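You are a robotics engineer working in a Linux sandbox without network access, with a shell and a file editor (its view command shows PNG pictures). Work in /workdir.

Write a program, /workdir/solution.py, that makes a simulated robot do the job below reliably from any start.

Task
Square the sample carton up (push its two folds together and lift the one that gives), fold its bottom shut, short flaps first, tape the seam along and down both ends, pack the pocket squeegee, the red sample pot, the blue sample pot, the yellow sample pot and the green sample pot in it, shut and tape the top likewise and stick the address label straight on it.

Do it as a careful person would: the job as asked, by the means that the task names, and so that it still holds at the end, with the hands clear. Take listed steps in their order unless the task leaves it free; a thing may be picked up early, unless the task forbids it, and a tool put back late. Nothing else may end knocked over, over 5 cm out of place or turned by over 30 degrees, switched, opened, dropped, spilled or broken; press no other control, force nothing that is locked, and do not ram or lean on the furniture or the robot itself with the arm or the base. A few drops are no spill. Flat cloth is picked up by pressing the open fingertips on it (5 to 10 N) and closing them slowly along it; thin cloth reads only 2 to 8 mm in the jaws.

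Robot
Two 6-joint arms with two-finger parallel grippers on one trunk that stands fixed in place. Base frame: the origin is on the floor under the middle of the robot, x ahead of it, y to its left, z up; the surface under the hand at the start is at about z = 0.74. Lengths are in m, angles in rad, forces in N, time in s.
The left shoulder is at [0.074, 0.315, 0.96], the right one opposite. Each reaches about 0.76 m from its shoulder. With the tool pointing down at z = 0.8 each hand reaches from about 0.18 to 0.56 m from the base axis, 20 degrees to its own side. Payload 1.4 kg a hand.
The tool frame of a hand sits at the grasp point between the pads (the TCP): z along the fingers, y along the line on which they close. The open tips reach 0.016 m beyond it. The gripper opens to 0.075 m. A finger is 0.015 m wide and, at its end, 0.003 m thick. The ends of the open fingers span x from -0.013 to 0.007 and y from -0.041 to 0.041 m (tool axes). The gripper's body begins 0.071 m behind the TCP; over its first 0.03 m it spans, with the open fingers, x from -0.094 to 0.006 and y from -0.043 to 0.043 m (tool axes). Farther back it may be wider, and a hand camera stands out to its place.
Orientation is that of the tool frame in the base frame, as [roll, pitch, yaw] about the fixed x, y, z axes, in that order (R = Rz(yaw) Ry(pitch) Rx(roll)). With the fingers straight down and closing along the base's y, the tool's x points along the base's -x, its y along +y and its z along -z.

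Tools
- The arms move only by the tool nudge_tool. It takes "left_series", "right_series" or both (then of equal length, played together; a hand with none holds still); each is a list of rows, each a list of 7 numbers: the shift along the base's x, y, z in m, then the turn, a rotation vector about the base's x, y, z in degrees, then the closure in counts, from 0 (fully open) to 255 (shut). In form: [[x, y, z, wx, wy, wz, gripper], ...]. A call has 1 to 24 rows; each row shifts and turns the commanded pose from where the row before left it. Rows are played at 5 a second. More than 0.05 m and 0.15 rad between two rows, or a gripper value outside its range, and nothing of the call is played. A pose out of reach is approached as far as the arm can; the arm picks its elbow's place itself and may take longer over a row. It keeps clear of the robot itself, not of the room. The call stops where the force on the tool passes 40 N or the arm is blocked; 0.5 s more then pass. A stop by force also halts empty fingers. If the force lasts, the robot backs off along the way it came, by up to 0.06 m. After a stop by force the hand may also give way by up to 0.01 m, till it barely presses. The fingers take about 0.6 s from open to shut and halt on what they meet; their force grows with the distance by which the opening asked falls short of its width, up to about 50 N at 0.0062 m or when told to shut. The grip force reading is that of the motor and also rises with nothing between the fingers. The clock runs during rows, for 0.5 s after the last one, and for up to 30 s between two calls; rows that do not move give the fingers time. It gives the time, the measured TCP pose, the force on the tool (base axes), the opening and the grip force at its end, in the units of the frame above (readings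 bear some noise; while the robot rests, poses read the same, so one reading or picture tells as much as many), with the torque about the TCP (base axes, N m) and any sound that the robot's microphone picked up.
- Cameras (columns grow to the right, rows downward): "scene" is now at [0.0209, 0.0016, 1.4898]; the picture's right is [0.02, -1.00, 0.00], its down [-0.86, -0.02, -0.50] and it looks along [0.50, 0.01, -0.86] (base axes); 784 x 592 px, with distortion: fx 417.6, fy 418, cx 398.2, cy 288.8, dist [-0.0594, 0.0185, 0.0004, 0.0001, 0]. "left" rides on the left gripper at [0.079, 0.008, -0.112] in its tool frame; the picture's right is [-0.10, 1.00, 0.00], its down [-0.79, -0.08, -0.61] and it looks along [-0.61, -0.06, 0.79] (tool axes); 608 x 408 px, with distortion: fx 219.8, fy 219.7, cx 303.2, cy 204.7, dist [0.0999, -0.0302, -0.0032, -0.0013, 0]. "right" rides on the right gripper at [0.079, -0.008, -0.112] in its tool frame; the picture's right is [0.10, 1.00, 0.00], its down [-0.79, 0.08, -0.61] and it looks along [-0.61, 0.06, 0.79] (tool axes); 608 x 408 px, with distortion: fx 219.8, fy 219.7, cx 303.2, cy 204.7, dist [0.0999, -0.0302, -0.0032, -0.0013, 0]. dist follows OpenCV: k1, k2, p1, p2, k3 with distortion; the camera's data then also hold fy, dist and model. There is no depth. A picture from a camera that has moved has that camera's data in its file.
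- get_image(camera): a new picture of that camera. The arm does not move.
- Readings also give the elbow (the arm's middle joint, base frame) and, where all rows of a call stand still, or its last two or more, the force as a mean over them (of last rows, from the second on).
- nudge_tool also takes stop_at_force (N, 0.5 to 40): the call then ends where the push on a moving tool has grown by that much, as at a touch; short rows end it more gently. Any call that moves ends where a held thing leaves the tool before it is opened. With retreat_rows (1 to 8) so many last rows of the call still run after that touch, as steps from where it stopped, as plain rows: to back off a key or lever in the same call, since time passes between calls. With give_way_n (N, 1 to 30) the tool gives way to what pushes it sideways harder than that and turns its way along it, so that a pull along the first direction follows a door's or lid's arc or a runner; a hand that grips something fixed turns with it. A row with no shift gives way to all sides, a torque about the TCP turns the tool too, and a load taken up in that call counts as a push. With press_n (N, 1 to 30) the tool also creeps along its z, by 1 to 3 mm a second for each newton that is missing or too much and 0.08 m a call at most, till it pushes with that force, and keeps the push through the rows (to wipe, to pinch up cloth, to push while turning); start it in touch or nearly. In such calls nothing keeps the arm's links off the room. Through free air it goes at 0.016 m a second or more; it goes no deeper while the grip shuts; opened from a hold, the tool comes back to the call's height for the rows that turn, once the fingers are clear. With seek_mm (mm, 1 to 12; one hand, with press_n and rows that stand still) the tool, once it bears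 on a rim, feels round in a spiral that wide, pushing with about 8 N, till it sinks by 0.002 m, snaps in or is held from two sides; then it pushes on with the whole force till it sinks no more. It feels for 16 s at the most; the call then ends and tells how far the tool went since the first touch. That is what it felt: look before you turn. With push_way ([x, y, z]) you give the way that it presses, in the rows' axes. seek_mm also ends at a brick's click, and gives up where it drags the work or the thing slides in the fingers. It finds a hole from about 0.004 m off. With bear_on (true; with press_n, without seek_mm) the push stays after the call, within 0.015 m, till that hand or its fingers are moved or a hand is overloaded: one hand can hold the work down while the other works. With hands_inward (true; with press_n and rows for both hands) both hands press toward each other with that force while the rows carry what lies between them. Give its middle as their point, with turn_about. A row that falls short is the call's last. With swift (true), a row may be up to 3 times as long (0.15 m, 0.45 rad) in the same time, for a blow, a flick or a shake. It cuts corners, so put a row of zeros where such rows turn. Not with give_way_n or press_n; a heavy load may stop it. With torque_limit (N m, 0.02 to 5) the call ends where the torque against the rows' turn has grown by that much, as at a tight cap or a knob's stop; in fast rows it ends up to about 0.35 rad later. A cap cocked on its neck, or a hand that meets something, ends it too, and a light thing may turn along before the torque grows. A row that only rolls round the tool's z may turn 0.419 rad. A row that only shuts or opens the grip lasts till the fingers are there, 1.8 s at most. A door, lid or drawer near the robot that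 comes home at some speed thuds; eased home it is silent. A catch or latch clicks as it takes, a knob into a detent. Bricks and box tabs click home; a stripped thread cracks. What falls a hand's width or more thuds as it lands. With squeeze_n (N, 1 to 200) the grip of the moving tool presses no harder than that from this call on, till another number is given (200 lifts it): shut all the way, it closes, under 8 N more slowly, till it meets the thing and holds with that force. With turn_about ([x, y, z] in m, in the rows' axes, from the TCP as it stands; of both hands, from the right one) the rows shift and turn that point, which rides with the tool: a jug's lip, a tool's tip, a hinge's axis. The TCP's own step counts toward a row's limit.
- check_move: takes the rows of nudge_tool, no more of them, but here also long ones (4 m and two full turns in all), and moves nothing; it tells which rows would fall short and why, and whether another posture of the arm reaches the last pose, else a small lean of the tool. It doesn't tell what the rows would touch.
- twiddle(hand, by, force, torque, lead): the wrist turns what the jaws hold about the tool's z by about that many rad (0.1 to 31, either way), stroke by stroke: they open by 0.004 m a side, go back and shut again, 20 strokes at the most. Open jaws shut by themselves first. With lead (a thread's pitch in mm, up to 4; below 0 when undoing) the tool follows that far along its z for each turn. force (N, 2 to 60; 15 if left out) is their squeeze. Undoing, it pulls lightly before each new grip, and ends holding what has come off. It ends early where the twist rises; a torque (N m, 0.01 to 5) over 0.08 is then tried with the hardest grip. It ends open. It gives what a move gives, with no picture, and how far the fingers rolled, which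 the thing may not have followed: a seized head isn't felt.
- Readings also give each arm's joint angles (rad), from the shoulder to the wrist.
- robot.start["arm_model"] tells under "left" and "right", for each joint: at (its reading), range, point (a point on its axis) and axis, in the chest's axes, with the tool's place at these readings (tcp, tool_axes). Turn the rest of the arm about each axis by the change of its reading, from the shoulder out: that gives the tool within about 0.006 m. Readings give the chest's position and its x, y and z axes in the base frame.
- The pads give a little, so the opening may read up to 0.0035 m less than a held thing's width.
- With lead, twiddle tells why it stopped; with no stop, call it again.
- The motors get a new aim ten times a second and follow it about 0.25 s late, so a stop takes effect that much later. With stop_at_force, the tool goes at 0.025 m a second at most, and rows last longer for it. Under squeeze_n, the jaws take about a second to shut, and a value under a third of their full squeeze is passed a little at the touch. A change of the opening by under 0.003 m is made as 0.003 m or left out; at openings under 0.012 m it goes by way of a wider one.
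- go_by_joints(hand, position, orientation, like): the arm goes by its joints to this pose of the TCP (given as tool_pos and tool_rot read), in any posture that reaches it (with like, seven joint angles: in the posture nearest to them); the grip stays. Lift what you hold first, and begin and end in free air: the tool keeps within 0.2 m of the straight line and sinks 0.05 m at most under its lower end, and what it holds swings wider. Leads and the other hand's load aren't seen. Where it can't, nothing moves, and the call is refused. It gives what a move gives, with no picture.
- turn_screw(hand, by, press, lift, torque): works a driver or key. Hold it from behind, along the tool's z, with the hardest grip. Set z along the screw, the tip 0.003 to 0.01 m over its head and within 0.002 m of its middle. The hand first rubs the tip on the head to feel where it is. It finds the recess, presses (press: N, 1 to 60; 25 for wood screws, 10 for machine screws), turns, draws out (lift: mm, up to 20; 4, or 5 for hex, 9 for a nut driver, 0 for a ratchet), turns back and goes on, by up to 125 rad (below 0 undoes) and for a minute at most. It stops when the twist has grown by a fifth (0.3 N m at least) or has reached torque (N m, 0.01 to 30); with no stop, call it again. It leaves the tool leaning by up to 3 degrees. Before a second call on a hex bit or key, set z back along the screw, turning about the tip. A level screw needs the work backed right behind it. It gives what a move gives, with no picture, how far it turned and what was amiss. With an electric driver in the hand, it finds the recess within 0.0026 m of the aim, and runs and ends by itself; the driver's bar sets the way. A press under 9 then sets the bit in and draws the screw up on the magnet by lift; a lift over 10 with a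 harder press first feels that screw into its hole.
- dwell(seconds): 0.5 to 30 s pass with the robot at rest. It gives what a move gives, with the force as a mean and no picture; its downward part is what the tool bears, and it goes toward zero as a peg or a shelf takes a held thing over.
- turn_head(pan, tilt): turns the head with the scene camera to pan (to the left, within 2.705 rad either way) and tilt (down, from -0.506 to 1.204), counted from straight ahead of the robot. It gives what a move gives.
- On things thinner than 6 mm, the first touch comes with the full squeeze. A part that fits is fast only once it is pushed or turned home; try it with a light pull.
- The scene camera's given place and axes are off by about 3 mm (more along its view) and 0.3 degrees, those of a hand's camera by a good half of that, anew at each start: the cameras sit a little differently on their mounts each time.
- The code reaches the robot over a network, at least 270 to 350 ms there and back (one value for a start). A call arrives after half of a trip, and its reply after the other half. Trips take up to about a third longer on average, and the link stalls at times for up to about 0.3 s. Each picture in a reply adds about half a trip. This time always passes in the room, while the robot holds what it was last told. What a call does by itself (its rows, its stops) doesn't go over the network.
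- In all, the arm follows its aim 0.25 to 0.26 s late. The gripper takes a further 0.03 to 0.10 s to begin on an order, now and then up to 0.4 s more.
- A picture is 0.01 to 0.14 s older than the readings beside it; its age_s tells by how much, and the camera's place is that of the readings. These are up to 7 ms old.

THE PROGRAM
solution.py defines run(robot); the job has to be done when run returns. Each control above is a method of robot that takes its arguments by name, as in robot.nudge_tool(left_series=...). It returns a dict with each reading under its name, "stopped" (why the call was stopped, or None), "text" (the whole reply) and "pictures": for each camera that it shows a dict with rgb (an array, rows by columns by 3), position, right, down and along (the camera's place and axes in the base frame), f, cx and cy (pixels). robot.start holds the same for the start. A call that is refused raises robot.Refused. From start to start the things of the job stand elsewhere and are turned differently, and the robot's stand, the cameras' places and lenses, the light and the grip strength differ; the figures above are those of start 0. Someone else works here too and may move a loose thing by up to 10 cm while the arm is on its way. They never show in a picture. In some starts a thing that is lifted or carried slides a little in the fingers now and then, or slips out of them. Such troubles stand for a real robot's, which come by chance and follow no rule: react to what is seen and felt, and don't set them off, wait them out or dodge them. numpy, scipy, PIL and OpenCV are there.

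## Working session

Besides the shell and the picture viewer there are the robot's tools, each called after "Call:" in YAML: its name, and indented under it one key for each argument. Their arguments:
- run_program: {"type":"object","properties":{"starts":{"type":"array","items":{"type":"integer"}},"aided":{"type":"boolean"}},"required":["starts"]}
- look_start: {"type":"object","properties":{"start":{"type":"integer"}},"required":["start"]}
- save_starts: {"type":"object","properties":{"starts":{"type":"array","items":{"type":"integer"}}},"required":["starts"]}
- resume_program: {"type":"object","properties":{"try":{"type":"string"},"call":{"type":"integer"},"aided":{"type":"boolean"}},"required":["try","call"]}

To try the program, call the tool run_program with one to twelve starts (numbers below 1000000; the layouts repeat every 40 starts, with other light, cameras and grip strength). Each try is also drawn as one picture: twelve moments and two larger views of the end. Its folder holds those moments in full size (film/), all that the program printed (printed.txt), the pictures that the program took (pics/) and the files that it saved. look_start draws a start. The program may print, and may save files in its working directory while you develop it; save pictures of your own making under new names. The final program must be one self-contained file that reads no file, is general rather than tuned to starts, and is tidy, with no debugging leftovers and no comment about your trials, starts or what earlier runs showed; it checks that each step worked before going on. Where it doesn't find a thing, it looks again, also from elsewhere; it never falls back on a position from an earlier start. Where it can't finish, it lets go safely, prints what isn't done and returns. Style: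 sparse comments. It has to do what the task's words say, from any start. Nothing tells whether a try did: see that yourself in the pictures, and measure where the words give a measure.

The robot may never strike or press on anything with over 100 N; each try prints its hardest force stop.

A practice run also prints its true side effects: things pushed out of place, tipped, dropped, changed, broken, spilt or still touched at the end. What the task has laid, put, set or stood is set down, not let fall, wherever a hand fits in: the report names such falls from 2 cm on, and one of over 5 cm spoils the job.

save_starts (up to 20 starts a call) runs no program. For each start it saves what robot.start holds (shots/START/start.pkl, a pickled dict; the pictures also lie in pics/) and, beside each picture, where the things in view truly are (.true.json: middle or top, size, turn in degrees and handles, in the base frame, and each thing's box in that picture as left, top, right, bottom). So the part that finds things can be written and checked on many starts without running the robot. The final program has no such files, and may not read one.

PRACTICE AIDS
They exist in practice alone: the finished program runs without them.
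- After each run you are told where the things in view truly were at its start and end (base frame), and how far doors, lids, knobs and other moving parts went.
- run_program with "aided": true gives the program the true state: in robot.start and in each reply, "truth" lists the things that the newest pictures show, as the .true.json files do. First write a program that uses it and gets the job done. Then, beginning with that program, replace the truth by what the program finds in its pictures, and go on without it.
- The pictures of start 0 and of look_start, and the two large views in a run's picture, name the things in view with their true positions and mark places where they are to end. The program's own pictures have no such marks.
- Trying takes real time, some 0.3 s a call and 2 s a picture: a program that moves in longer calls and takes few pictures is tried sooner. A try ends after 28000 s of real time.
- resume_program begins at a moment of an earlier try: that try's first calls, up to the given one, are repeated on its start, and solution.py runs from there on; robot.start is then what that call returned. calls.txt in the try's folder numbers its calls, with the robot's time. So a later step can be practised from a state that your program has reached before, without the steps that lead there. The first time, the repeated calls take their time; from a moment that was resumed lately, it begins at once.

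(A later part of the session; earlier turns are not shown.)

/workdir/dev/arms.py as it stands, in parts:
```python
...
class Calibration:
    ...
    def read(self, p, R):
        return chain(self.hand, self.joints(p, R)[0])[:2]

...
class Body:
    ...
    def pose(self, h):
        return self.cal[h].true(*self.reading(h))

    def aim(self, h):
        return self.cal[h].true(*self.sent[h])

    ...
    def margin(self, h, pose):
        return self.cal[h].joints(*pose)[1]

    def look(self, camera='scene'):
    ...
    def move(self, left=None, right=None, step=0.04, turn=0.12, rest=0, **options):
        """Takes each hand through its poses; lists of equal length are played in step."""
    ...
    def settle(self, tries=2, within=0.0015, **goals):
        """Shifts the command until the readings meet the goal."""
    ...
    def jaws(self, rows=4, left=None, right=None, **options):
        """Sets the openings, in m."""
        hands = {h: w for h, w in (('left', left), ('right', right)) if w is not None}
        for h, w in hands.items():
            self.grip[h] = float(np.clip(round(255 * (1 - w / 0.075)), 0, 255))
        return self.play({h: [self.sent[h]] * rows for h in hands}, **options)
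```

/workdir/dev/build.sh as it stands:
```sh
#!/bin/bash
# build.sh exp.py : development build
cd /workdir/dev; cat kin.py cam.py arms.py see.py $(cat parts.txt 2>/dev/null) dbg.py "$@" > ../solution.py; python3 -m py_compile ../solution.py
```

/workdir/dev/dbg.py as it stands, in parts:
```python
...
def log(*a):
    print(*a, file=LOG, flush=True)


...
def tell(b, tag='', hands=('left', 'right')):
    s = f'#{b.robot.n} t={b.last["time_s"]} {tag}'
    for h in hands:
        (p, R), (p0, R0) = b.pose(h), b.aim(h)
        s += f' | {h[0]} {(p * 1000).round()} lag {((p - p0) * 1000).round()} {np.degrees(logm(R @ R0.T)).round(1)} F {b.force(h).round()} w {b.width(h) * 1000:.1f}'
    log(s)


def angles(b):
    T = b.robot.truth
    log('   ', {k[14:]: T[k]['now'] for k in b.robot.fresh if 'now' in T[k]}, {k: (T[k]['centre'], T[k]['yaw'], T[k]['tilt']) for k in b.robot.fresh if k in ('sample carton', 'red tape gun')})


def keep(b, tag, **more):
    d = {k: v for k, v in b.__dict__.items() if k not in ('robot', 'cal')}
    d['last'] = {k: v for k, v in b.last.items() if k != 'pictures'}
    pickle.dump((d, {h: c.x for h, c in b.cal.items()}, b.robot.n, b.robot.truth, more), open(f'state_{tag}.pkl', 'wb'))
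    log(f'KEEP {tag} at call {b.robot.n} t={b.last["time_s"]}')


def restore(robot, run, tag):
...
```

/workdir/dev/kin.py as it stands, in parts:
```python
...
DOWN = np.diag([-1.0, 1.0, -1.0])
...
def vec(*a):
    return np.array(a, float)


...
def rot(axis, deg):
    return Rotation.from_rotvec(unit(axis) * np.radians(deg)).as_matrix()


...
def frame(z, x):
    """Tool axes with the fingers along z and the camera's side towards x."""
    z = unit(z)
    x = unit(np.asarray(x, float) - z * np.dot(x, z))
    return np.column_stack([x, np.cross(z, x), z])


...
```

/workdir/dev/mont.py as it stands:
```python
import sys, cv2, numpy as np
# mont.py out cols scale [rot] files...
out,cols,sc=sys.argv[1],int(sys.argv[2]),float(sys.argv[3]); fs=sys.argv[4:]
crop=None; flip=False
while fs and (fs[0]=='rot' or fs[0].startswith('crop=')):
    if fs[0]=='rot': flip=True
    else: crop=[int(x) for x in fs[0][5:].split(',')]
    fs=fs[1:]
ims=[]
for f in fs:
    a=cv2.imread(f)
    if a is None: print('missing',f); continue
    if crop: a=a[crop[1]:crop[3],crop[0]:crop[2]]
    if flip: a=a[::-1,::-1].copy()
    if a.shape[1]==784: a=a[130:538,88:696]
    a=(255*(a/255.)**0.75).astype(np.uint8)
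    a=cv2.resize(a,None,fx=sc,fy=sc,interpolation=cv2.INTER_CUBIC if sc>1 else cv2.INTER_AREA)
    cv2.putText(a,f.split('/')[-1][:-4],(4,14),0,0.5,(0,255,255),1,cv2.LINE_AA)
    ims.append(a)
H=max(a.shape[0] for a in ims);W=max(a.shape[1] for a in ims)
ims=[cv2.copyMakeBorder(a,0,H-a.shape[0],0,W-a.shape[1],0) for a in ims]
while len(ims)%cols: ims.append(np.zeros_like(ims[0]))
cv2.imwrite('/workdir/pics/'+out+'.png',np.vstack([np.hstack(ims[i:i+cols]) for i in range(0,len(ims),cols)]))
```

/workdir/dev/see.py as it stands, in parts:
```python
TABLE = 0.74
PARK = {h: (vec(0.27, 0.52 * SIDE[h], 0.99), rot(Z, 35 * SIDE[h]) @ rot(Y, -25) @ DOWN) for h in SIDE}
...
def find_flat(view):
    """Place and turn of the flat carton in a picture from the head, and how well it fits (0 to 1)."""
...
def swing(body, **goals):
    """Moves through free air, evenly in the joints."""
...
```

View /workdir/pics/a.png

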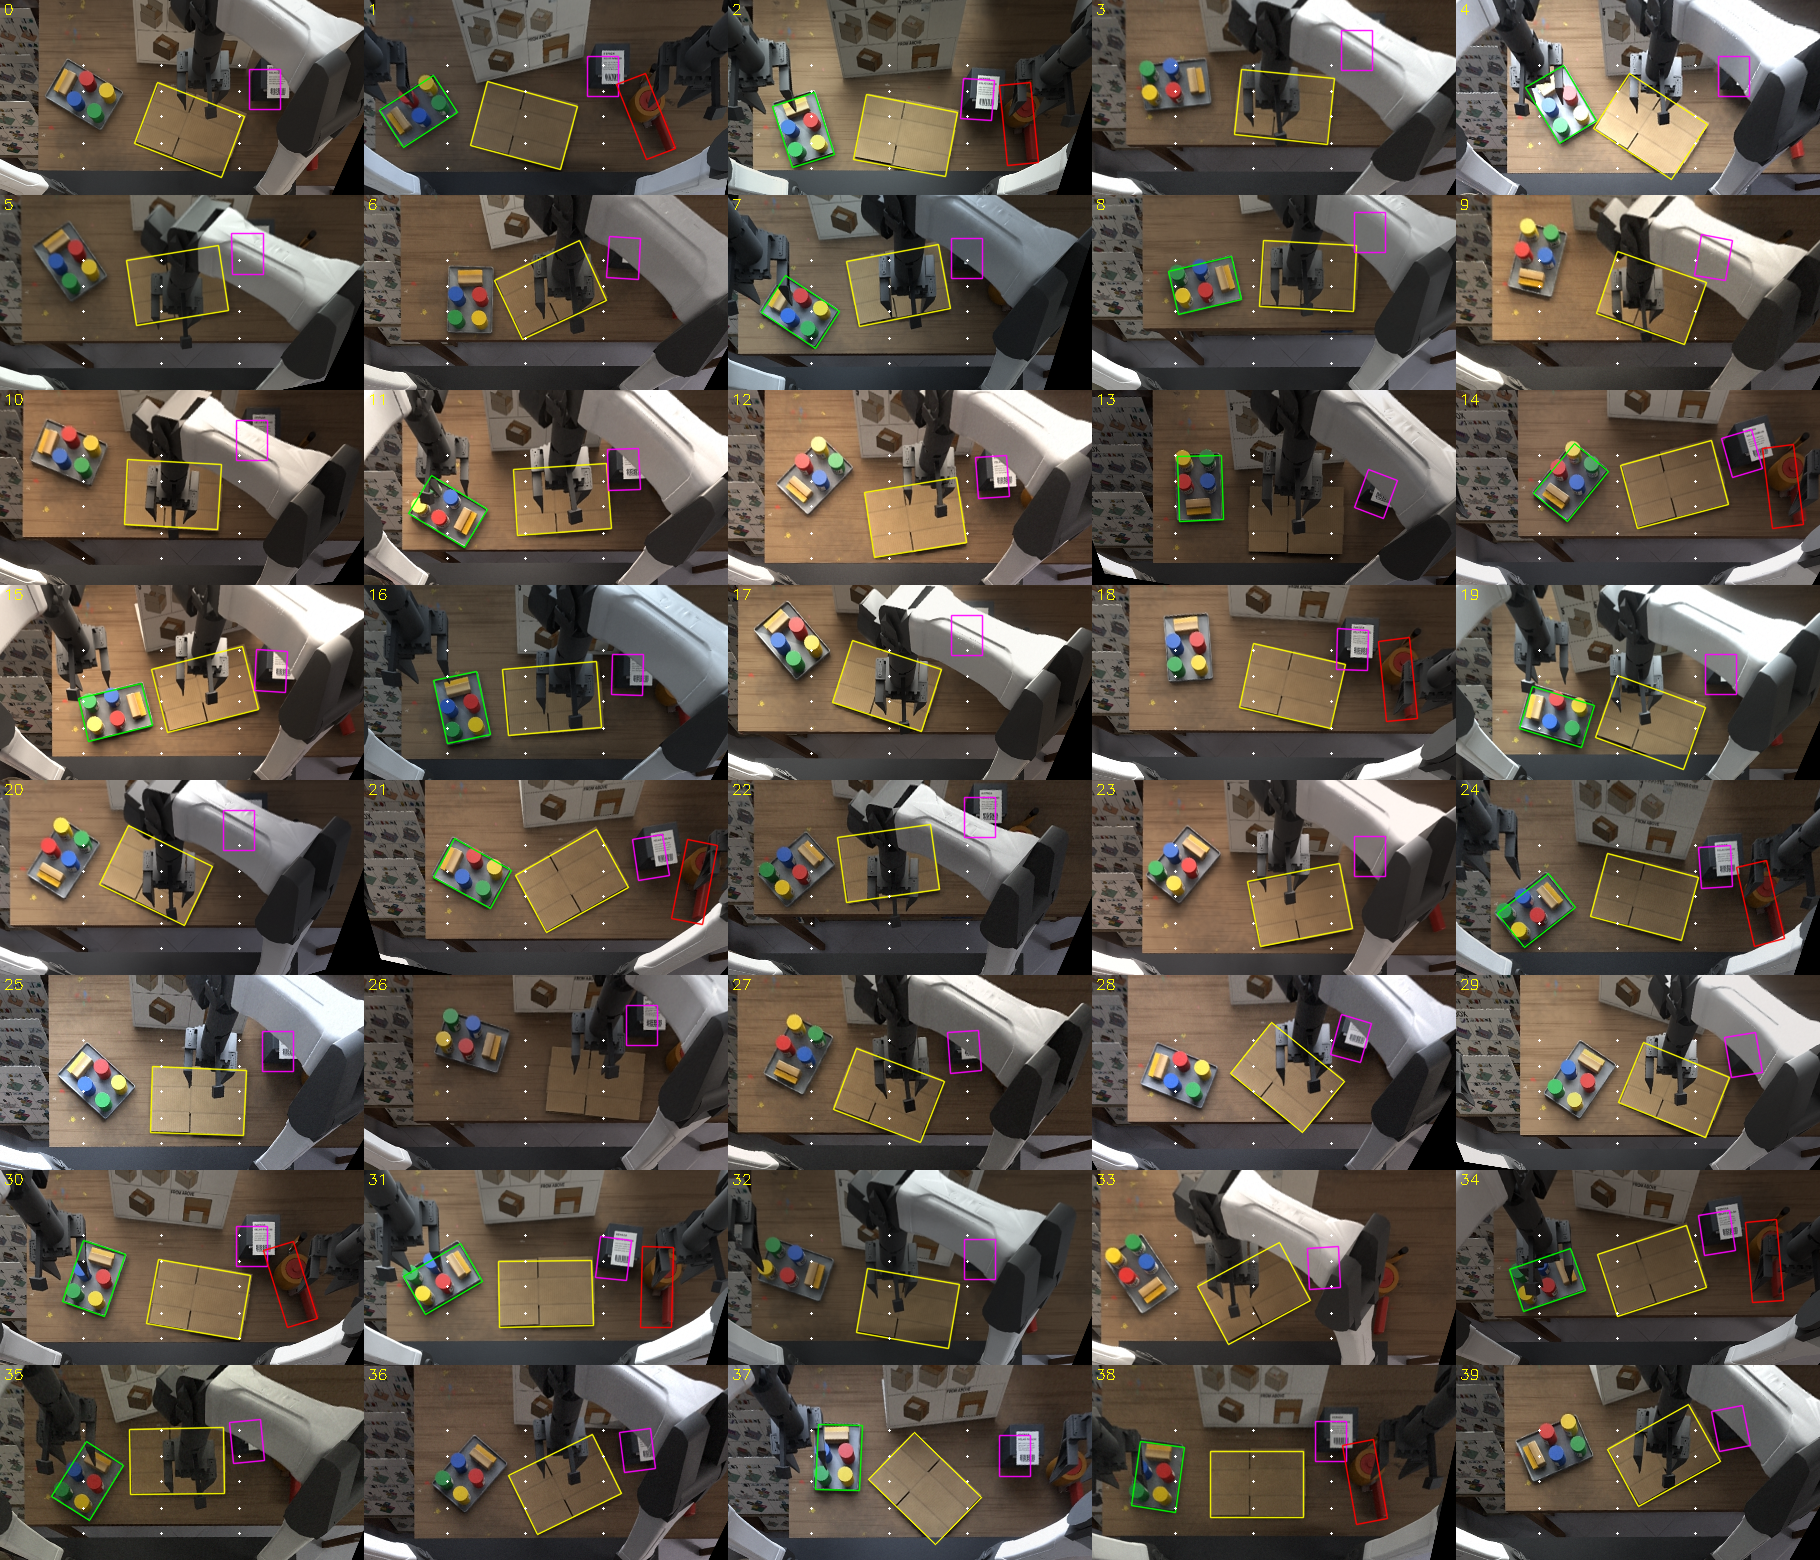

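```bash
cd /workdir/dev
cat > e7.py <<'EOF'


def run(robot):
    b, m = restore(robot, '006_start16', 'cal')
    c = b.robot.truth['sample carton']
    o, C = vec(*c['centre'][:2], TABLE), rot(Z, c['yaw'])
    U, V = C[:, 0], C[:, 1]
    at = lambda u, v, w: o + C @ vec(u, v, w)
    el = np.radians(40)
    RR = frame(-np.cos(el) * U - np.sin(el) * Z, -V)
    RL = frame(np.sin(np.radians(32)) * U - np.cos(np.radians(32)) * Z, -V)
    gap = 0.03
    low = np.sign(-RR[2, 1])
    def right(u, w):
        return at(u, -0.02, w) - RR @ vec(-0.003, low * (gap / 2 + 0.003), 0.016), RR
    def left(u, w):
        return at(u, -0.01, w) - RL @ vec(-0.003, 0, 0.016), RL
    log(b.margin('right', right(.27, 0)), b.margin('left', left(-.11, 0)), b.margin('right', right(.05, .12)))
    b.jaws(left=0, right=gap, rows=1)
    swing(b, right=right(0.275, 0.12), left=left(-0.115, 0.12))
    b.move(right=right(0.275, 0.02), left=left(-0.115, 0.02))
    b.settle(right=right(0.275, 0.02), left=left(-0.115, 0.02))
    b.look('right'); b.look('left')
    b.move(right=right(0.27, -0.004), left=left(-0.112, -0.003), step=0.01)
    tell(b, 'down')
    b.move(right=right(0.24, -0.004), left=left(-0.107, -0.003), step=0.005)
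    tell(b, 'under'); b.look('right'); b.look(); angles(b)
    keep(b, 'under')
    def tip(th):
        t = np.radians(th)
        s = 0.015 + 0.015 * min(1, th / 40)
        r = 0.15 - s
        return right(0.105 + r * np.cos(t) - 0.004 * np.sin(t), r * np.sin(t) - 0.003)
    for a0, a1 in ((5, 20), (25, 45), (50, 70), (75, 90)):
        b.move(right=[tip(a) for a in range(a0, a1 + 1, 5)], step=0.015)
        tell(b, f'th {a1}'); b.look(); angles(b)
    keep(b, 'square')
    b.move(right=[tip(a) for a in range(85, 40, -5)], step=0.015)
    tell(b, 'back'); b.look(); angles(b)
EOF
./build.sh e7.py
```

```text
(no output)
```

Call:
resume_program:
  try: "006_start16"
  call: 31
  aided: true

```text
start 16: the program ran to its end; ended at 104 s after 21 calls; force stops 0; side effects: none; picture: runs/010_start16/film.png
truly, at the start (base frame, m): sample carton middle [0.407, -0.03, 0.742], turned -85.0 degrees; pocket squeegee middle [0.456, 0.258, 0.755], turned 105.0 degrees; sample carton inside top [0.363, -0.034, 0.818], turned -85.0 degrees; red sample pot middle [0.387, 0.2, 0.765], turned 90.0 degrees; blue sample pot middle [0.37, 0.285, 0.765], turned 99.0 degrees; yellow sample pot middle [0.304, 0.183, 0.765], turned 108.0 degrees; green sample pot middle [0.287, 0.268, 0.765], turned 117.0 degrees; address label middle [0.483, -0.394, 0.815], turned -91.0 degrees; sample carton front bottom flap middle [0.319, -0.038, 0.742], turned to 0.0 degrees (shut 90.0, open 0.0); sample carton left bottom flap middle [0.32, -0.007, 0.748], turned to 0.0 degrees (shut 90.0, open 0.0); sample carton back bottom flap middle [0.331, -0.187, 0.751], turned to 0.0 degrees (shut 90.0, open 0.0); goods tray middle [0.379, 0.243, 0.746], turned 102.0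 degrees; sample carton left wall middle [0.405, 0.0, 0.748], turned to 2.0 degrees (shut 90.0, open 0.0); sample carton back wall middle [0.419, -0.18, 0.751], turned to 178.0 degrees (shut 90.0, open 0.0); sample carton left top flap middle [0.49, 0.006, 0.748], turned to 0.0 degrees (shut 90.0, open 0.0); sample carton front top flap middle [0.496, -0.023, 0.742], turned to 0.0 degrees (shut 90.0, open 0.0)
truly, at the end (base frame, m): sample carton middle [0.407, -0.03, 0.742], turned -85.0 degrees; pocket squeegee middle [0.456, 0.258, 0.755], turned 105.0 degrees; sample carton inside top [0.363, -0.034, 0.818], turned -85.0 degrees; red sample pot middle [0.387, 0.2, 0.765], turned 90.0 degrees; blue sample pot middle [0.37, 0.285, 0.765], turned 99.0 degrees; yellow sample pot middle [0.304, 0.183, 0.765], turned 108.0 degrees; green sample pot middle [0.287, 0.268, 0.765], turned 117.0 degrees; address label middle [0.483, -0.393, 0.815], turned -91.0 degrees; sample carton left wall middle [0.405, 0.0, 0.748], turned to 2.0 degrees (shut 90.0, open 0.0); sample carton back wall middle [0.419, -0.18, 0.751], turned to 178.0 degrees (shut 90.0, open 0.0); sample carton right wall middle [0.422, -0.21, 0.744], turned to 2.0 degrees (shut 90.0, open 0.0); sample carton left bottom flap middle [0.32, -0.007, 0.748], turned to 0.0 degrees (shut 90.0, open 0.0); sample carton left top flap middle [0.49, 0.006, 0.748], turned to 0.0 degrees (shut 90.0, open 0.0); sample carton right bottom flap middle [0.337, -0.217, 0.744], turned to -0.0 degrees (shut 90.0, open 0.0); sample carton back bottom flap middle [0.331, -0.187, 0.751], turned to 0.0 degrees (shut 90.0, open 0.0); sample carton right top flap middle [0.506, -0.203, 0.744], turned to -0.0 degrees (shut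 90.0, open 0.0)
truly, parts that move: sample carton front bottom flap turns from 90 (shut) to 0 (open) degrees: 0 at the start, 0 to 0 on the way, 0 at the end; sample carton left bottom flap turns from 90 (shut) to 0 (open) degrees: 0 at the start, 0 to 0 on the way, 0 at the end; sample carton back bottom flap turns from 90 (shut) to 0 (open) degrees: 0 at the start, 0 to 0 on the way, 0 at the end; sample carton left wall turns from 90 (shut) to 0 (open) degrees: 2 at the start, 2 to 2 on the way, 2 at the end; sample carton back wall turns from 90 (shut) to 0 (open) degrees: 178 at the start, 178 to 178 on the way, 178 at the end; sample carton left top flap turns from 90 (shut) to 0 (open) degrees: 0 at the start, 0 to 0 on the way, 0 at the end; sample carton front top flap turns from 90 (shut) to 0 (open) degrees: 0 at the start, 0 to 0 on the way, 0 at the end; sample carton right wall turns from 90 (shut) to 0 (open) degrees: 2 at the start, 2 to 2 on the way, 2 at the end
```

```bash
cd /workdir; cat runs/010_start16/log.txt | cut -c1-330; python3 dev/mont.py a 3 0.9 runs/010_start16/v/*.jpg
```

```text
0.43768213466666284 1.0 0.692943284267435
#39 t=88.0 down | l [385.  90. 753.] lag [1. 1. 2.] [0.  0.3 0.1] F [-4.  2.  3.] w 0.0 | r [ 412. -307.  822.] lag [ 5. -6. 62.] [ 4.4  1.5 -4.4] F [-4. -7. 20.] w 28.6
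#40 t=90.1 under | l [384.  85. 754.] lag [-0.  1.  3.] [-0.   0.3  0. ] F [-1.  0.  0.] w 0.0 | r [ 414. -302.  821.] lag [  9. -30.  61.] [ 1.9  0.8 -6.5] F [ -5. -18.  25.] w 29.0
    {'left wall': 2.0, 'left bottom flap': 0.0, 'right wall': 2.0, 'left top flap': 0.0, 'back wall': 178.0, 'right bottom flap': -0.0, 'front bottom flap': 0.0} {'sample carton': ([0.407, -0.03, 0.742], -85.0, 0)}
KEEP under at call 42 t=90.1
#43 t=92.8 th 20 | l [384.  85. 754.] lag [-0.  1.  3.] [-0.   0.3  0. ] F [-0.  0.  2.] w 0.0 | r [ 403. -254.  806.] lag [-1.  2.  1.] [0.4 0.5 0.4] F [ 5. -2. -2.] w 29.8
    {'right wall': 2.0, 'left wall': 2.0, 'back wall': 178.0, 'right bottom flap': -0.0, 'back bottom flap': 0.0, 'left bottom flap': 0.0, 'left top flap': 0.0, 'back top flap': 0.0} {'sample carton': ([0.407, -0.03, 0.742], -85.0, 0)}
#45 t=95.4 th 45 | l [384.  85. 754.] lag [-0.  1.  3.] [-0.   0.3  0. ] F [-2.  1.  1.] w 0.0 | r [ 401. -222.  843.] lag [ 0. -3. -3.] [-0.2  0.3 -0.3] F [ 5. -2. -2.] w 29.8
    {'left wall': 2.0, 'right wall': 2.0, 'back wall': 178.0, 'left bottom flap': 0.0, 'right bottom flap': -0.0, 'left top flap': 0.0, 'back bottom flap': 0.0, 'back top flap': 0.0} {'sample carton': ([0.407, -0.03, 0.742], -85.0, 0)}
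#47 t=97.8 th 70 | l [384.  85. 754.] lag [-0.  1.  3.] [-0.   0.3  0. ] F [-1.  1.  0.] w 0.0 | r [ 398. -177.  870.] lag [ 1. -2. -4.] [-0.4  0.3 -0.2] F [ 5. -1. -2.] w 29.8
    {'left wall': 2.0, 'back wall': 178.0, 'left bottom flap': 0.0, 'left top flap': 0.0, 'right wall': 2.0, 'back bottom flap': 0.0, 'front bottom flap': 0.0, 'right bottom flap': -0.0} {'sample carton': ([0.407, -0.03, 0.742], -85.0, 0)}
#49 t=100.0 th 90 | l [384.  85. 754.] lag [-0.  1.  3.] [-0.   0.3  0. ] F [-1.  1.  2.] w 0.0 | r [ 395. -133.  878.] lag [ 2. -0. -3.] [-0.5  0.3 -0. ] F [ 3. -1. -0.] w 29.8
    {'left wall': 2.0, 'left bottom flap': 0.0, 'left top flap': 0.0, 'back wall': 178.0, 'front bottom flap': 0.0, 'front top flap': 0.0, 'right wall': 2.0} {'sample carton': ([0.407, -0.03, 0.742], -85.0, 0)}
KEEP square at call 50 t=100.0
#51 t=103.1 back | l [384.  85. 754.] lag [-0.  1.  3.] [-0.   0.3 -0.1] F [-1.  0.  1.] w 0.0 | r [ 400. -217.  846.] lag [-1.  2.  0.] [ 0.4 -0.3 -0.3] F [-6.  3.  1.] w 29.8
    {'left wall': 2.0, 'back wall': 178.0, 'right wall': 2.0, 'left bottom flap': 0.0, 'left top flap': 0.0, 'right bottom flap': -0.0, 'back bottom flap': 0.0, 'back top flap': 0.0} {'sample carton': ([0.407, -0.03, 0.742], -85.0, 0)}
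```

View /workdir/pics/a.png

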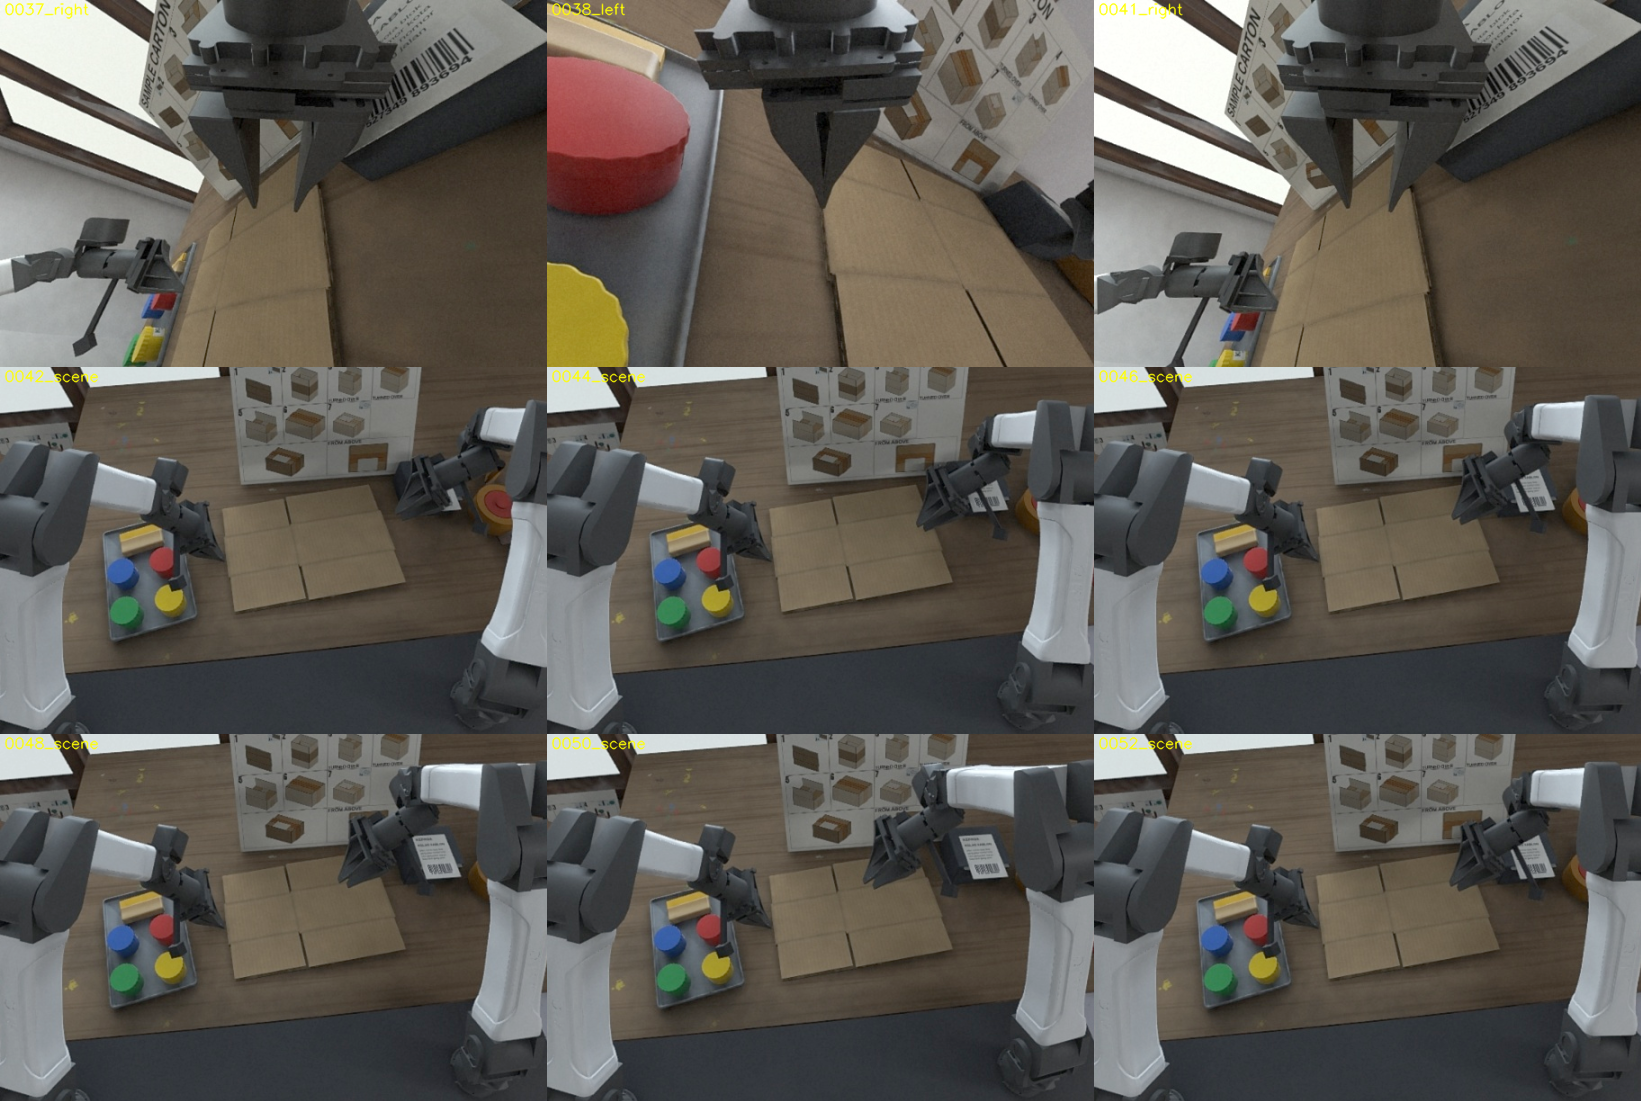

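```bash
cd /workdir/dev; python3 - <<'EOF'
s=open('e7.py').read()
s=s.replace("""    c = b.robot.truth['sample carton']
    o, C =""","""    c = b.robot.truth['sample carton']
    o, C = vec(*c['centre'][:2], TABLE), rot(Z, c['yaw'])
    o1, C1 = vec(0.335, -0.035, TABLE), rot(Z, -92)
    press = lambda o, C, w: (o + C @ vec(0.06, 0, w + 0.016), C @ rot(Z, 90) @ DOWN)
    swing(b, right=press(o, C, 0.1))
    b.move(right=press(o, C, 0.02)); b.move(right=press(o, C, -0.005), step=0.01)
    tell(b, 'press')
    b.move(right=press(o1, C1, -0.005), step=0.015, turn=0.05)
    tell(b, 'slid')
    b.move(right=press(o1, C1, 0.12))
    b.look(); angles(b)
    keep(b, 'slid')
    c = b.robot.truth['sample carton']
    o, C =""")
open('e7.py','w').write(s)
EOF
./build.sh e7.py
```

```text
(no output)
```

Call:
resume_program:
  try: "006_start16"
  call: 31
  aided: true

```text
start 16: the program ran to its end; ended at 115 s after 27 calls; force stops 0; side effects: none; picture: runs/011_start16/film.png
truly, at the start (base frame, m): sample carton middle [0.407, -0.03, 0.742], turned -85.0 degrees; pocket squeegee middle [0.456, 0.258, 0.755], turned 105.0 degrees; sample carton inside top [0.363, -0.034, 0.818], turned -85.0 degrees; red sample pot middle [0.387, 0.2, 0.765], turned 90.0 degrees; blue sample pot middle [0.37, 0.285, 0.765], turned 99.0 degrees; yellow sample pot middle [0.304, 0.183, 0.765], turned 108.0 degrees; green sample pot middle [0.287, 0.268, 0.765], turned 117.0 degrees; address label middle [0.483, -0.394, 0.815], turned -91.0 degrees; sample carton front bottom flap middle [0.319, -0.038, 0.742], turned to 0.0 degrees (shut 90.0, open 0.0); sample carton left bottom flap middle [0.32, -0.007, 0.748], turned to 0.0 degrees (shut 90.0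, open 0.0); sample carton back bottom flap middle [0.331, -0.187, 0.751], turned to 0.0 degrees (shut 90.0, open 0.0); goods tray middle [0.379, 0.243, 0.746], turned 102.0 degrees; sample carton left wall middle [0.405, 0.0, 0.748], turned to 2.0 degrees (shut 90.0, open 0.0); sample carton back wall middle [0.419, -0.18, 0.751], turned to 178.0 degrees (shut 90.0, open 0.0); sample carton left top flap middle [0.49, 0.006, 0.748], turned to 0.0 degrees (shut 90.0, open 0.0); sample carton front top flap middle [0.496, -0.023, 0.742], turned to 0.0 degrees (shut 90.0, open 0.0)
truly, at the end (base frame, m): sample carton middle [0.373, -0.027, 0.742], turned -90.0 degrees; pocket squeegee middle [0.456, 0.258, 0.755], turned 105.0 degrees; sample carton inside top [0.328, -0.027, 0.818], turned -90.0 degrees; red sample pot middle [0.387, 0.2, 0.765], turned 90.0 degrees; blue sample pot middle [0.37, 0.285, 0.765], turned 99.0 degrees; yellow sample pot middle [0.304, 0.183, 0.765], turned 108.0 degrees; green sample pot middle [0.287, 0.268, 0.765], turned 117.0 degrees; address label middle [0.483, -0.393, 0.815], turned -91.0 degrees; sample carton left wall middle [0.373, 0.003, 0.748], turned to 2.0 degrees (shut 90.0, open 0.0); sample carton left top flap middle [0.458, 0.003, 0.748], turned to 0.0 degrees (shut 90.0, open 0.0); sample carton right wall middle [0.373, -0.208, 0.744], turned to 2.0 degrees (shut 90.0, open 0.0); sample carton back wall middle [0.373, -0.177, 0.751], turned to 178.0 degrees (shut 90.0, open 0.0); sample carton right top flap middle [0.458, -0.207, 0.744], turned to -0.0 degrees (shut 90.0, open 0.0); sample carton back top flap middle [0.462, -0.177, 0.751], turned to 0.0 degrees (shut 90.0, open 0.0); sample carton front top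 flap middle [0.462, -0.027, 0.742], turned to 0.0 degrees (shut 90.0, open 0.0); sample carton left bottom flap middle [0.288, 0.003, 0.748], turned to 0.0 degrees (shut 90.0, open 0.0)
truly, parts that move: sample carton front bottom flap turns from 90 (shut) to 0 (open) degrees: 0 at the start, 0 to 0 on the way, 0 at the end; sample carton left bottom flap turns from 90 (shut) to 0 (open) degrees: 0 at the start, 0 to 0 on the way, 0 at the end; sample carton back bottom flap turns from 90 (shut) to 0 (open) degrees: 0 at the start, 0 to 0 on the way, 0 at the end; sample carton left wall turns from 90 (shut) to 0 (open) degrees: 2 at the start, 2 to 2 on the way, 2 at the end; sample carton back wall turns from 90 (shut) to 0 (open) degrees: 178 at the start, 178 to 178 on the way, 178 at the end; sample carton left top flap turns from 90 (shut) to 0 (open) degrees: 0 at the start, 0 to 0 on the way, 0 at the end; sample carton front top flap turns from 90 (shut) to 0 (open) degrees: 0 at the start, 0 to 0 on the way, 0 at the end; sample carton back top flap turns from 90 (shut) to 0 (open) degrees: 0 at the start, 0 to 0 on the way, 0 at the end
```

```bash
cd /workdir; cat runs/011_start16/log.txt | cut -c1-330; python3 dev/mont.py a 3 0.8 runs/011_start16/v/*_right.jpg $(ls runs/011_start16/v/*_scene.jpg)
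```

```text
#34 t=83.0 press | l [267. 520. 988.] lag [-1.  0. -2.] [-0.1  0.4 -0.4] F [-0. -0.  0.] w 75.0 | r [414. -89. 767.] lag [ 2.  1. 16.] [ 0.3 -0.3  0.2] F [-1. -0.  6.] w 75.0
#35 t=85.1 slid | l [267. 520. 988.] lag [-1.  0. -2.] [-0.1  0.4 -0.4] F [ 0. -1. -1.] w 75.0 | r [371. -84. 769.] lag [38. 10. 18.] [ 2.3 -8.1  0.3] F [5. 2. 7.] w 74.8
    {'back wall': 178.0, 'back bottom flap': 0.0, 'front bottom flap': 0.0, 'left wall': 2.0, 'left bottom flap': 0.0, 'back top flap': 0.0, 'front top flap': 0.0, 'left top flap': 0.0} {}
KEEP slid at call 37 t=86.7
0.43768213466666284 1.0 0.692943284267435
#45 t=99.1 down | l [384.  90. 752.] lag [1. 1. 2.] [-0.   0.2 -0.1] F [-1.  3.  2.] w 0.0 | r [ 412. -305.  822.] lag [ 4. -4. 62.] [ 4.7  1.7 -4.5] F [-3. -6. 20.] w 28.6
#46 t=101.1 under | l [384.  86. 753.] lag [0. 2. 2.] [-0.2  0.  -0.1] F [-2.  1.  1.] w 0.0 | r [ 414. -300.  821.] lag [  8. -28.  61.] [ 2.   0.7 -6.4] F [ -6. -16.  24.] w 29.0
    {'left wall': 2.0, 'left top flap': 0.0, 'right top flap': -0.0, 'right wall': 2.0, 'front top flap': 0.0, 'left bottom flap': 0.0, 'back top flap': 0.0} {'sample carton': ([0.373, -0.027, 0.742], -90.0, 0)}
KEEP under at call 48 t=101.1
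#49 t=103.8 th 20 | l [384.  86. 753.] lag [0. 2. 2.] [-0.3  0.1 -0.1] F [-1.  1.  2.] w 0.0 | r [ 400. -254.  805.] lag [-3.  1.  0.] [0.6 0.9 0.2] F [ 0.  0. -2.] w 29.8
    {'right wall': 2.0, 'right top flap': -0.0, 'left wall': 2.0, 'back wall': 178.0, 'back top flap': 0.0, 'left top flap': 0.0, 'front top flap': 0.0, 'left bottom flap': 0.0} {'sample carton': ([0.373, -0.027, 0.742], -90.0, 0)}
#51 t=106.2 th 45 | l [384.  86. 753.] lag [0. 2. 2.] [-0.3  0.1 -0.1] F [-2.  1.  2.] w 0.0 | r [ 401. -219.  842.] lag [ 1. -0. -4.] [-0.2  0.4  0. ] F [ 1. -1.  0.] w 29.8
    {'left wall': 2.0, 'right wall': 2.0, 'left top flap': 0.0, 'right top flap': -0.0, 'back wall': 178.0, 'back top flap': 0.0, 'front top flap': 0.0, 'left bottom flap': 0.0} {'sample carton': ([0.373, -0.027, 0.742], -90.0, 0)}
#53 t=108.6 th 70 | l [384.  86. 753.] lag [0. 2. 2.] [-0.3  0.1 -0.1] F [-0. -0.  2.] w 0.0 | r [ 398. -176.  870.] lag [ 1. -2. -4.] [-0.2  0.2  0.1] F [ 3. -1. -1.] w 29.8
    {'left wall': 2.0, 'left top flap': 0.0, 'back wall': 178.0, 'back top flap': 0.0, 'right wall': 2.0, 'front top flap': 0.0, 'right top flap': -0.0, 'left bottom flap': 0.0} {'sample carton': ([0.373, -0.027, 0.742], -90.0, 0)}
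#55 t=110.8 th 90 | l [384.  86. 753.] lag [0. 2. 2.] [-0.3  0.1 -0.1] F [-2.  1.  1.] w 0.0 | r [ 393. -137.  877.] lag [-0. -4. -4.] [-0.4  0.2  0.1] F [ 0. -1. -1.] w 29.8
    {'left wall': 2.0, 'left top flap': 0.0, 'front top flap': 0.0, 'back wall': 178.0, 'left bottom flap': 0.0, 'back top flap': 0.0, 'right wall': 2.0} {'sample carton': ([0.373, -0.027, 0.742], -90.0, 0)}
KEEP square at call 56 t=110.8
#57 t=114.0 back | l [384.  86. 753.] lag [0. 2. 2.] [-0.3  0.1 -0.1] F [-0.  0.  3.] w 0.0 | r [ 401. -220.  846.] lag [ 0. -1.  0.] [ 0.4 -0.4 -0.1] F [-1.  1. -0.] w 29.8
    {'left wall': 2.0, 'left top flap': 0.0, 'right wall': 2.0, 'back wall': 178.0, 'right top flap': -0.0, 'back top flap': 0.0, 'front top flap': 0.0, 'left bottom flap': 0.0} {'sample carton': ([0.373, -0.027, 0.742], -90.0, 0)}
```

View /workdir/pics/a.png

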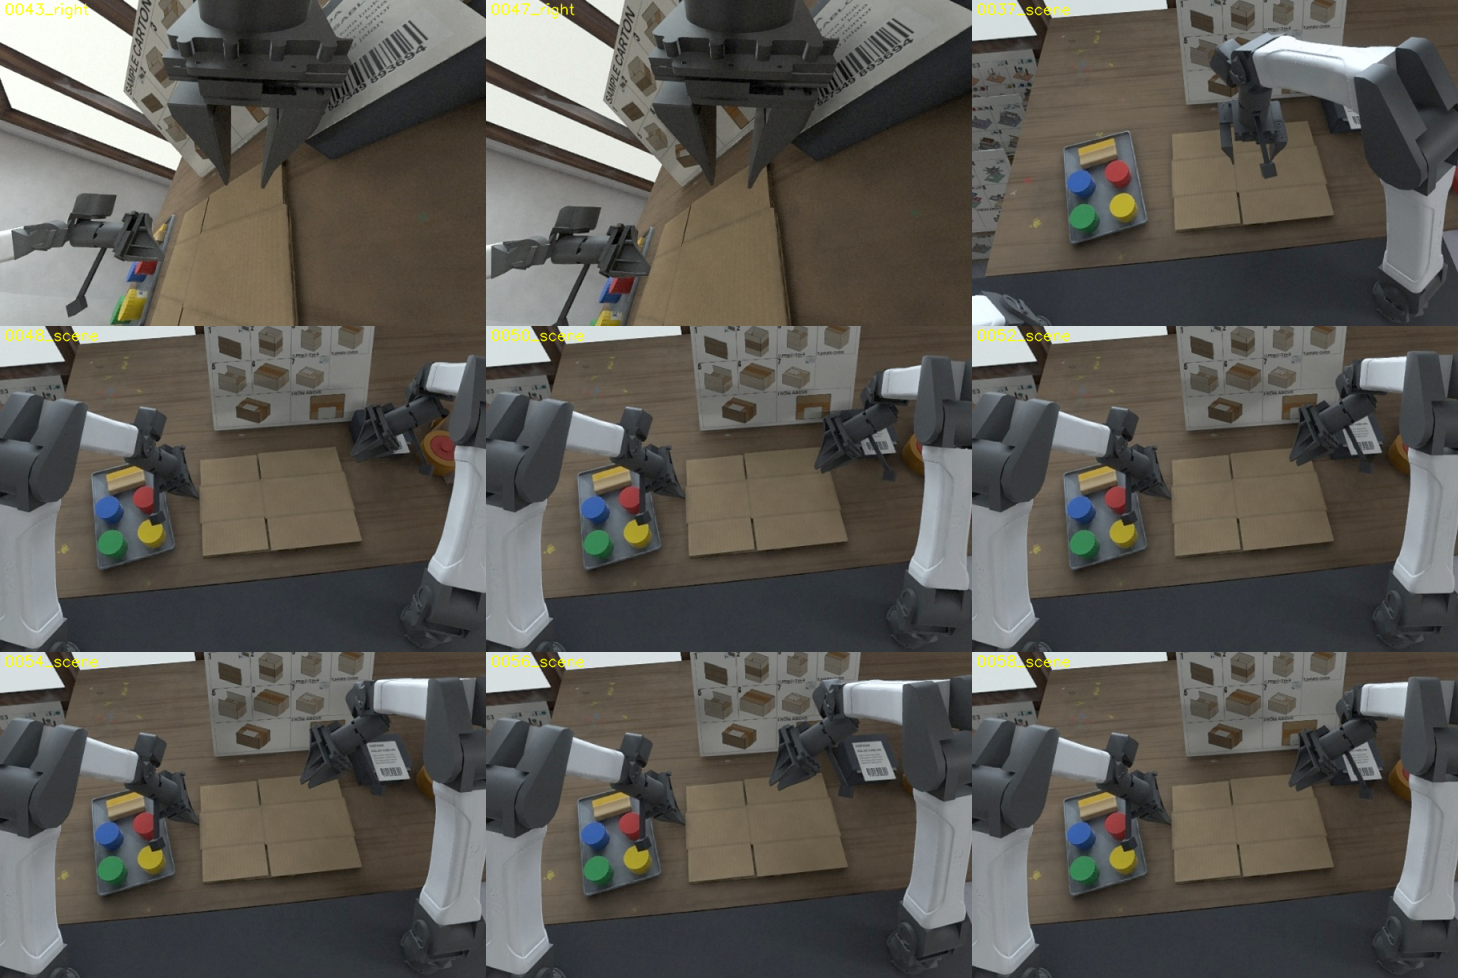

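```bash
cd /workdir/dev
python3 - <<'EOF'
s=open('e7.py').read()
s=s.replace("""    b.move(right=press(o1, C1, 0.12))
    b.look(); angles(b)
""","""    for _ in range(3):
        d = press(o1, C1, 0)[0] - b.pose('right')[0]; d[2] = 0
        p0, R0 = b.aim('right')
        b.move(right=(p0 + d, R0), step=0.01)
        tell(b, 'slid')
    p0, R0 = b.pose('right')
    b.move(right=(p0, R0)); b.move(right=(p0 + 0.1 * Z, R0))
    swing(b, right=PARK['right'])
    v = b.look(); angles(b); x = find_flat(v)[0]; log(x)
    b.robot.truth['sample carton'] = dict(centre=[x[0], x[1]], yaw=np.degrees(x[2]), tilt=0) if 'sample carton' not in b.robot.fresh else b.robot.truth['sample carton']
""").replace("vec(0.335, -0.035, TABLE), rot(Z, -92)","vec(0.325, -0.035, TABLE), rot(Z, -97)")
open('e7.py','w').write(s)
EOF
./build.sh e7.py
```

```text
(no output)
```

Call:
resume_program:
  try: "006_start16"
  call: 31
  aided: true

```text
start 16: the program ran to its end; ended at 125 s after 32 calls; force stops 1, the hardest at 41 N; side effects: parcel right is still touched; picture: runs/012_start16/film.png
truly, at the start (base frame, m): sample carton middle [0.407, -0.03, 0.742], turned -85.0 degrees; pocket squeegee middle [0.456, 0.258, 0.755], turned 105.0 degrees; sample carton inside top [0.363, -0.034, 0.818], turned -85.0 degrees; red sample pot middle [0.387, 0.2, 0.765], turned 90.0 degrees; blue sample pot middle [0.37, 0.285, 0.765], turned 99.0 degrees; yellow sample pot middle [0.304, 0.183, 0.765], turned 108.0 degrees; green sample pot middle [0.287, 0.268, 0.765], turned 117.0 degrees; address label middle [0.483, -0.394, 0.815], turned -91.0 degrees; sample carton front bottom flap middle [0.319, -0.038, 0.742], turned to 0.0 degrees (shut 90.0, open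 0.0); sample carton left bottom flap middle [0.32, -0.007, 0.748], turned to 0.0 degrees (shut 90.0, open 0.0); sample carton back bottom flap middle [0.331, -0.187, 0.751], turned to 0.0 degrees (shut 90.0, open 0.0); goods tray middle [0.379, 0.243, 0.746], turned 102.0 degrees; sample carton left wall middle [0.405, 0.0, 0.748], turned to 2.0 degrees (shut 90.0, open 0.0); sample carton back wall middle [0.419, -0.18, 0.751], turned to 178.0 degrees (shut 90.0, open 0.0); sample carton left top flap middle [0.49, 0.006, 0.748], turned to 0.0 degrees (shut 90.0, open 0.0); sample carton front top flap middle [0.496, -0.023, 0.742], turned to 0.0 degrees (shut 90.0, open 0.0)
truly, at the end (base frame, m): sample carton middle [0.328, -0.015, 0.775], turned -93.0 degrees; pocket squeegee middle [0.456, 0.258, 0.755], turned 105.0 degrees; sample carton inside top [0.285, 0.012, 0.848], turned -93.0 degrees; red sample pot middle [0.387, 0.2, 0.765], turned 90.0 degrees; blue sample pot middle [0.37, 0.285, 0.765], turned 99.0 degrees; yellow sample pot middle [0.304, 0.183, 0.765], turned 108.0 degrees; green sample pot middle [0.287, 0.268, 0.765], turned 117.0 degrees; address label middle [0.483, -0.394, 0.815], turned -91.0 degrees; sample carton right wall middle [0.318, -0.185, 0.835], turned to 2.1 degrees (shut 90.0, open 0.0); sample carton back wall middle [0.319, -0.154, 0.831], turned to 177.9 degrees (shut 90.0, open 0.0); sample carton right bottom flap middle [0.233, -0.18, 0.835], turned to -0.0 degrees (shut 90.0, open 0.0); sample carton left wall middle [0.33, 0.015, 0.772], turned to 2.1 degrees (shut 90.0, open 0.0); sample carton back bottom flap middle [0.231, -0.149, 0.831], turned to 0.0 degrees (shut 90.0, open 0.0); sample carton left bottom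 flap middle [0.245, 0.02, 0.772], turned to 0.0 degrees (shut 90.0, open 0.0); sample carton back top flap middle [0.408, -0.16, 0.831], turned to 0.0 degrees (shut 90.0, open 0.0); sample carton left top flap middle [0.414, 0.01, 0.772], turned to 0.0 degrees (shut 90.0, open 0.0)
truly, parts that move: sample carton front bottom flap turns from 90 (shut) to 0 (open) degrees: 0 at the start, 0 to 0 on the way, 0 at the end; sample carton left bottom flap turns from 90 (shut) to 0 (open) degrees: 0 at the start, 0 to 0 on the way, 0 at the end; sample carton back bottom flap turns from 90 (shut) to 0 (open) degrees: 0 at the start, 0 to 0 on the way, 0 at the end; sample carton left wall turns from 90 (shut) to 0 (open) degrees: 2 at the start, 2 to 2.1 on the way, 2.1 at the end; sample carton back wall turns from 90 (shut) to 0 (open) degrees: 178 at the start, 177.9 to 178 on the way, 177.9 at the end; sample carton left top flap turns from 90 (shut) to 0 (open) degrees: 0 at the start, 0 to 0 on the way, 0 at the end; sample carton front top flap turns from 90 (shut) to 0 (open) degrees: 0 at the start, 0 to 0 on the way, 0 at the end; sample carton back top flap turns from 90 (shut) to 0 (open) degrees: 0 at the start, 0 to 0 on the way, 0 at the end
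```

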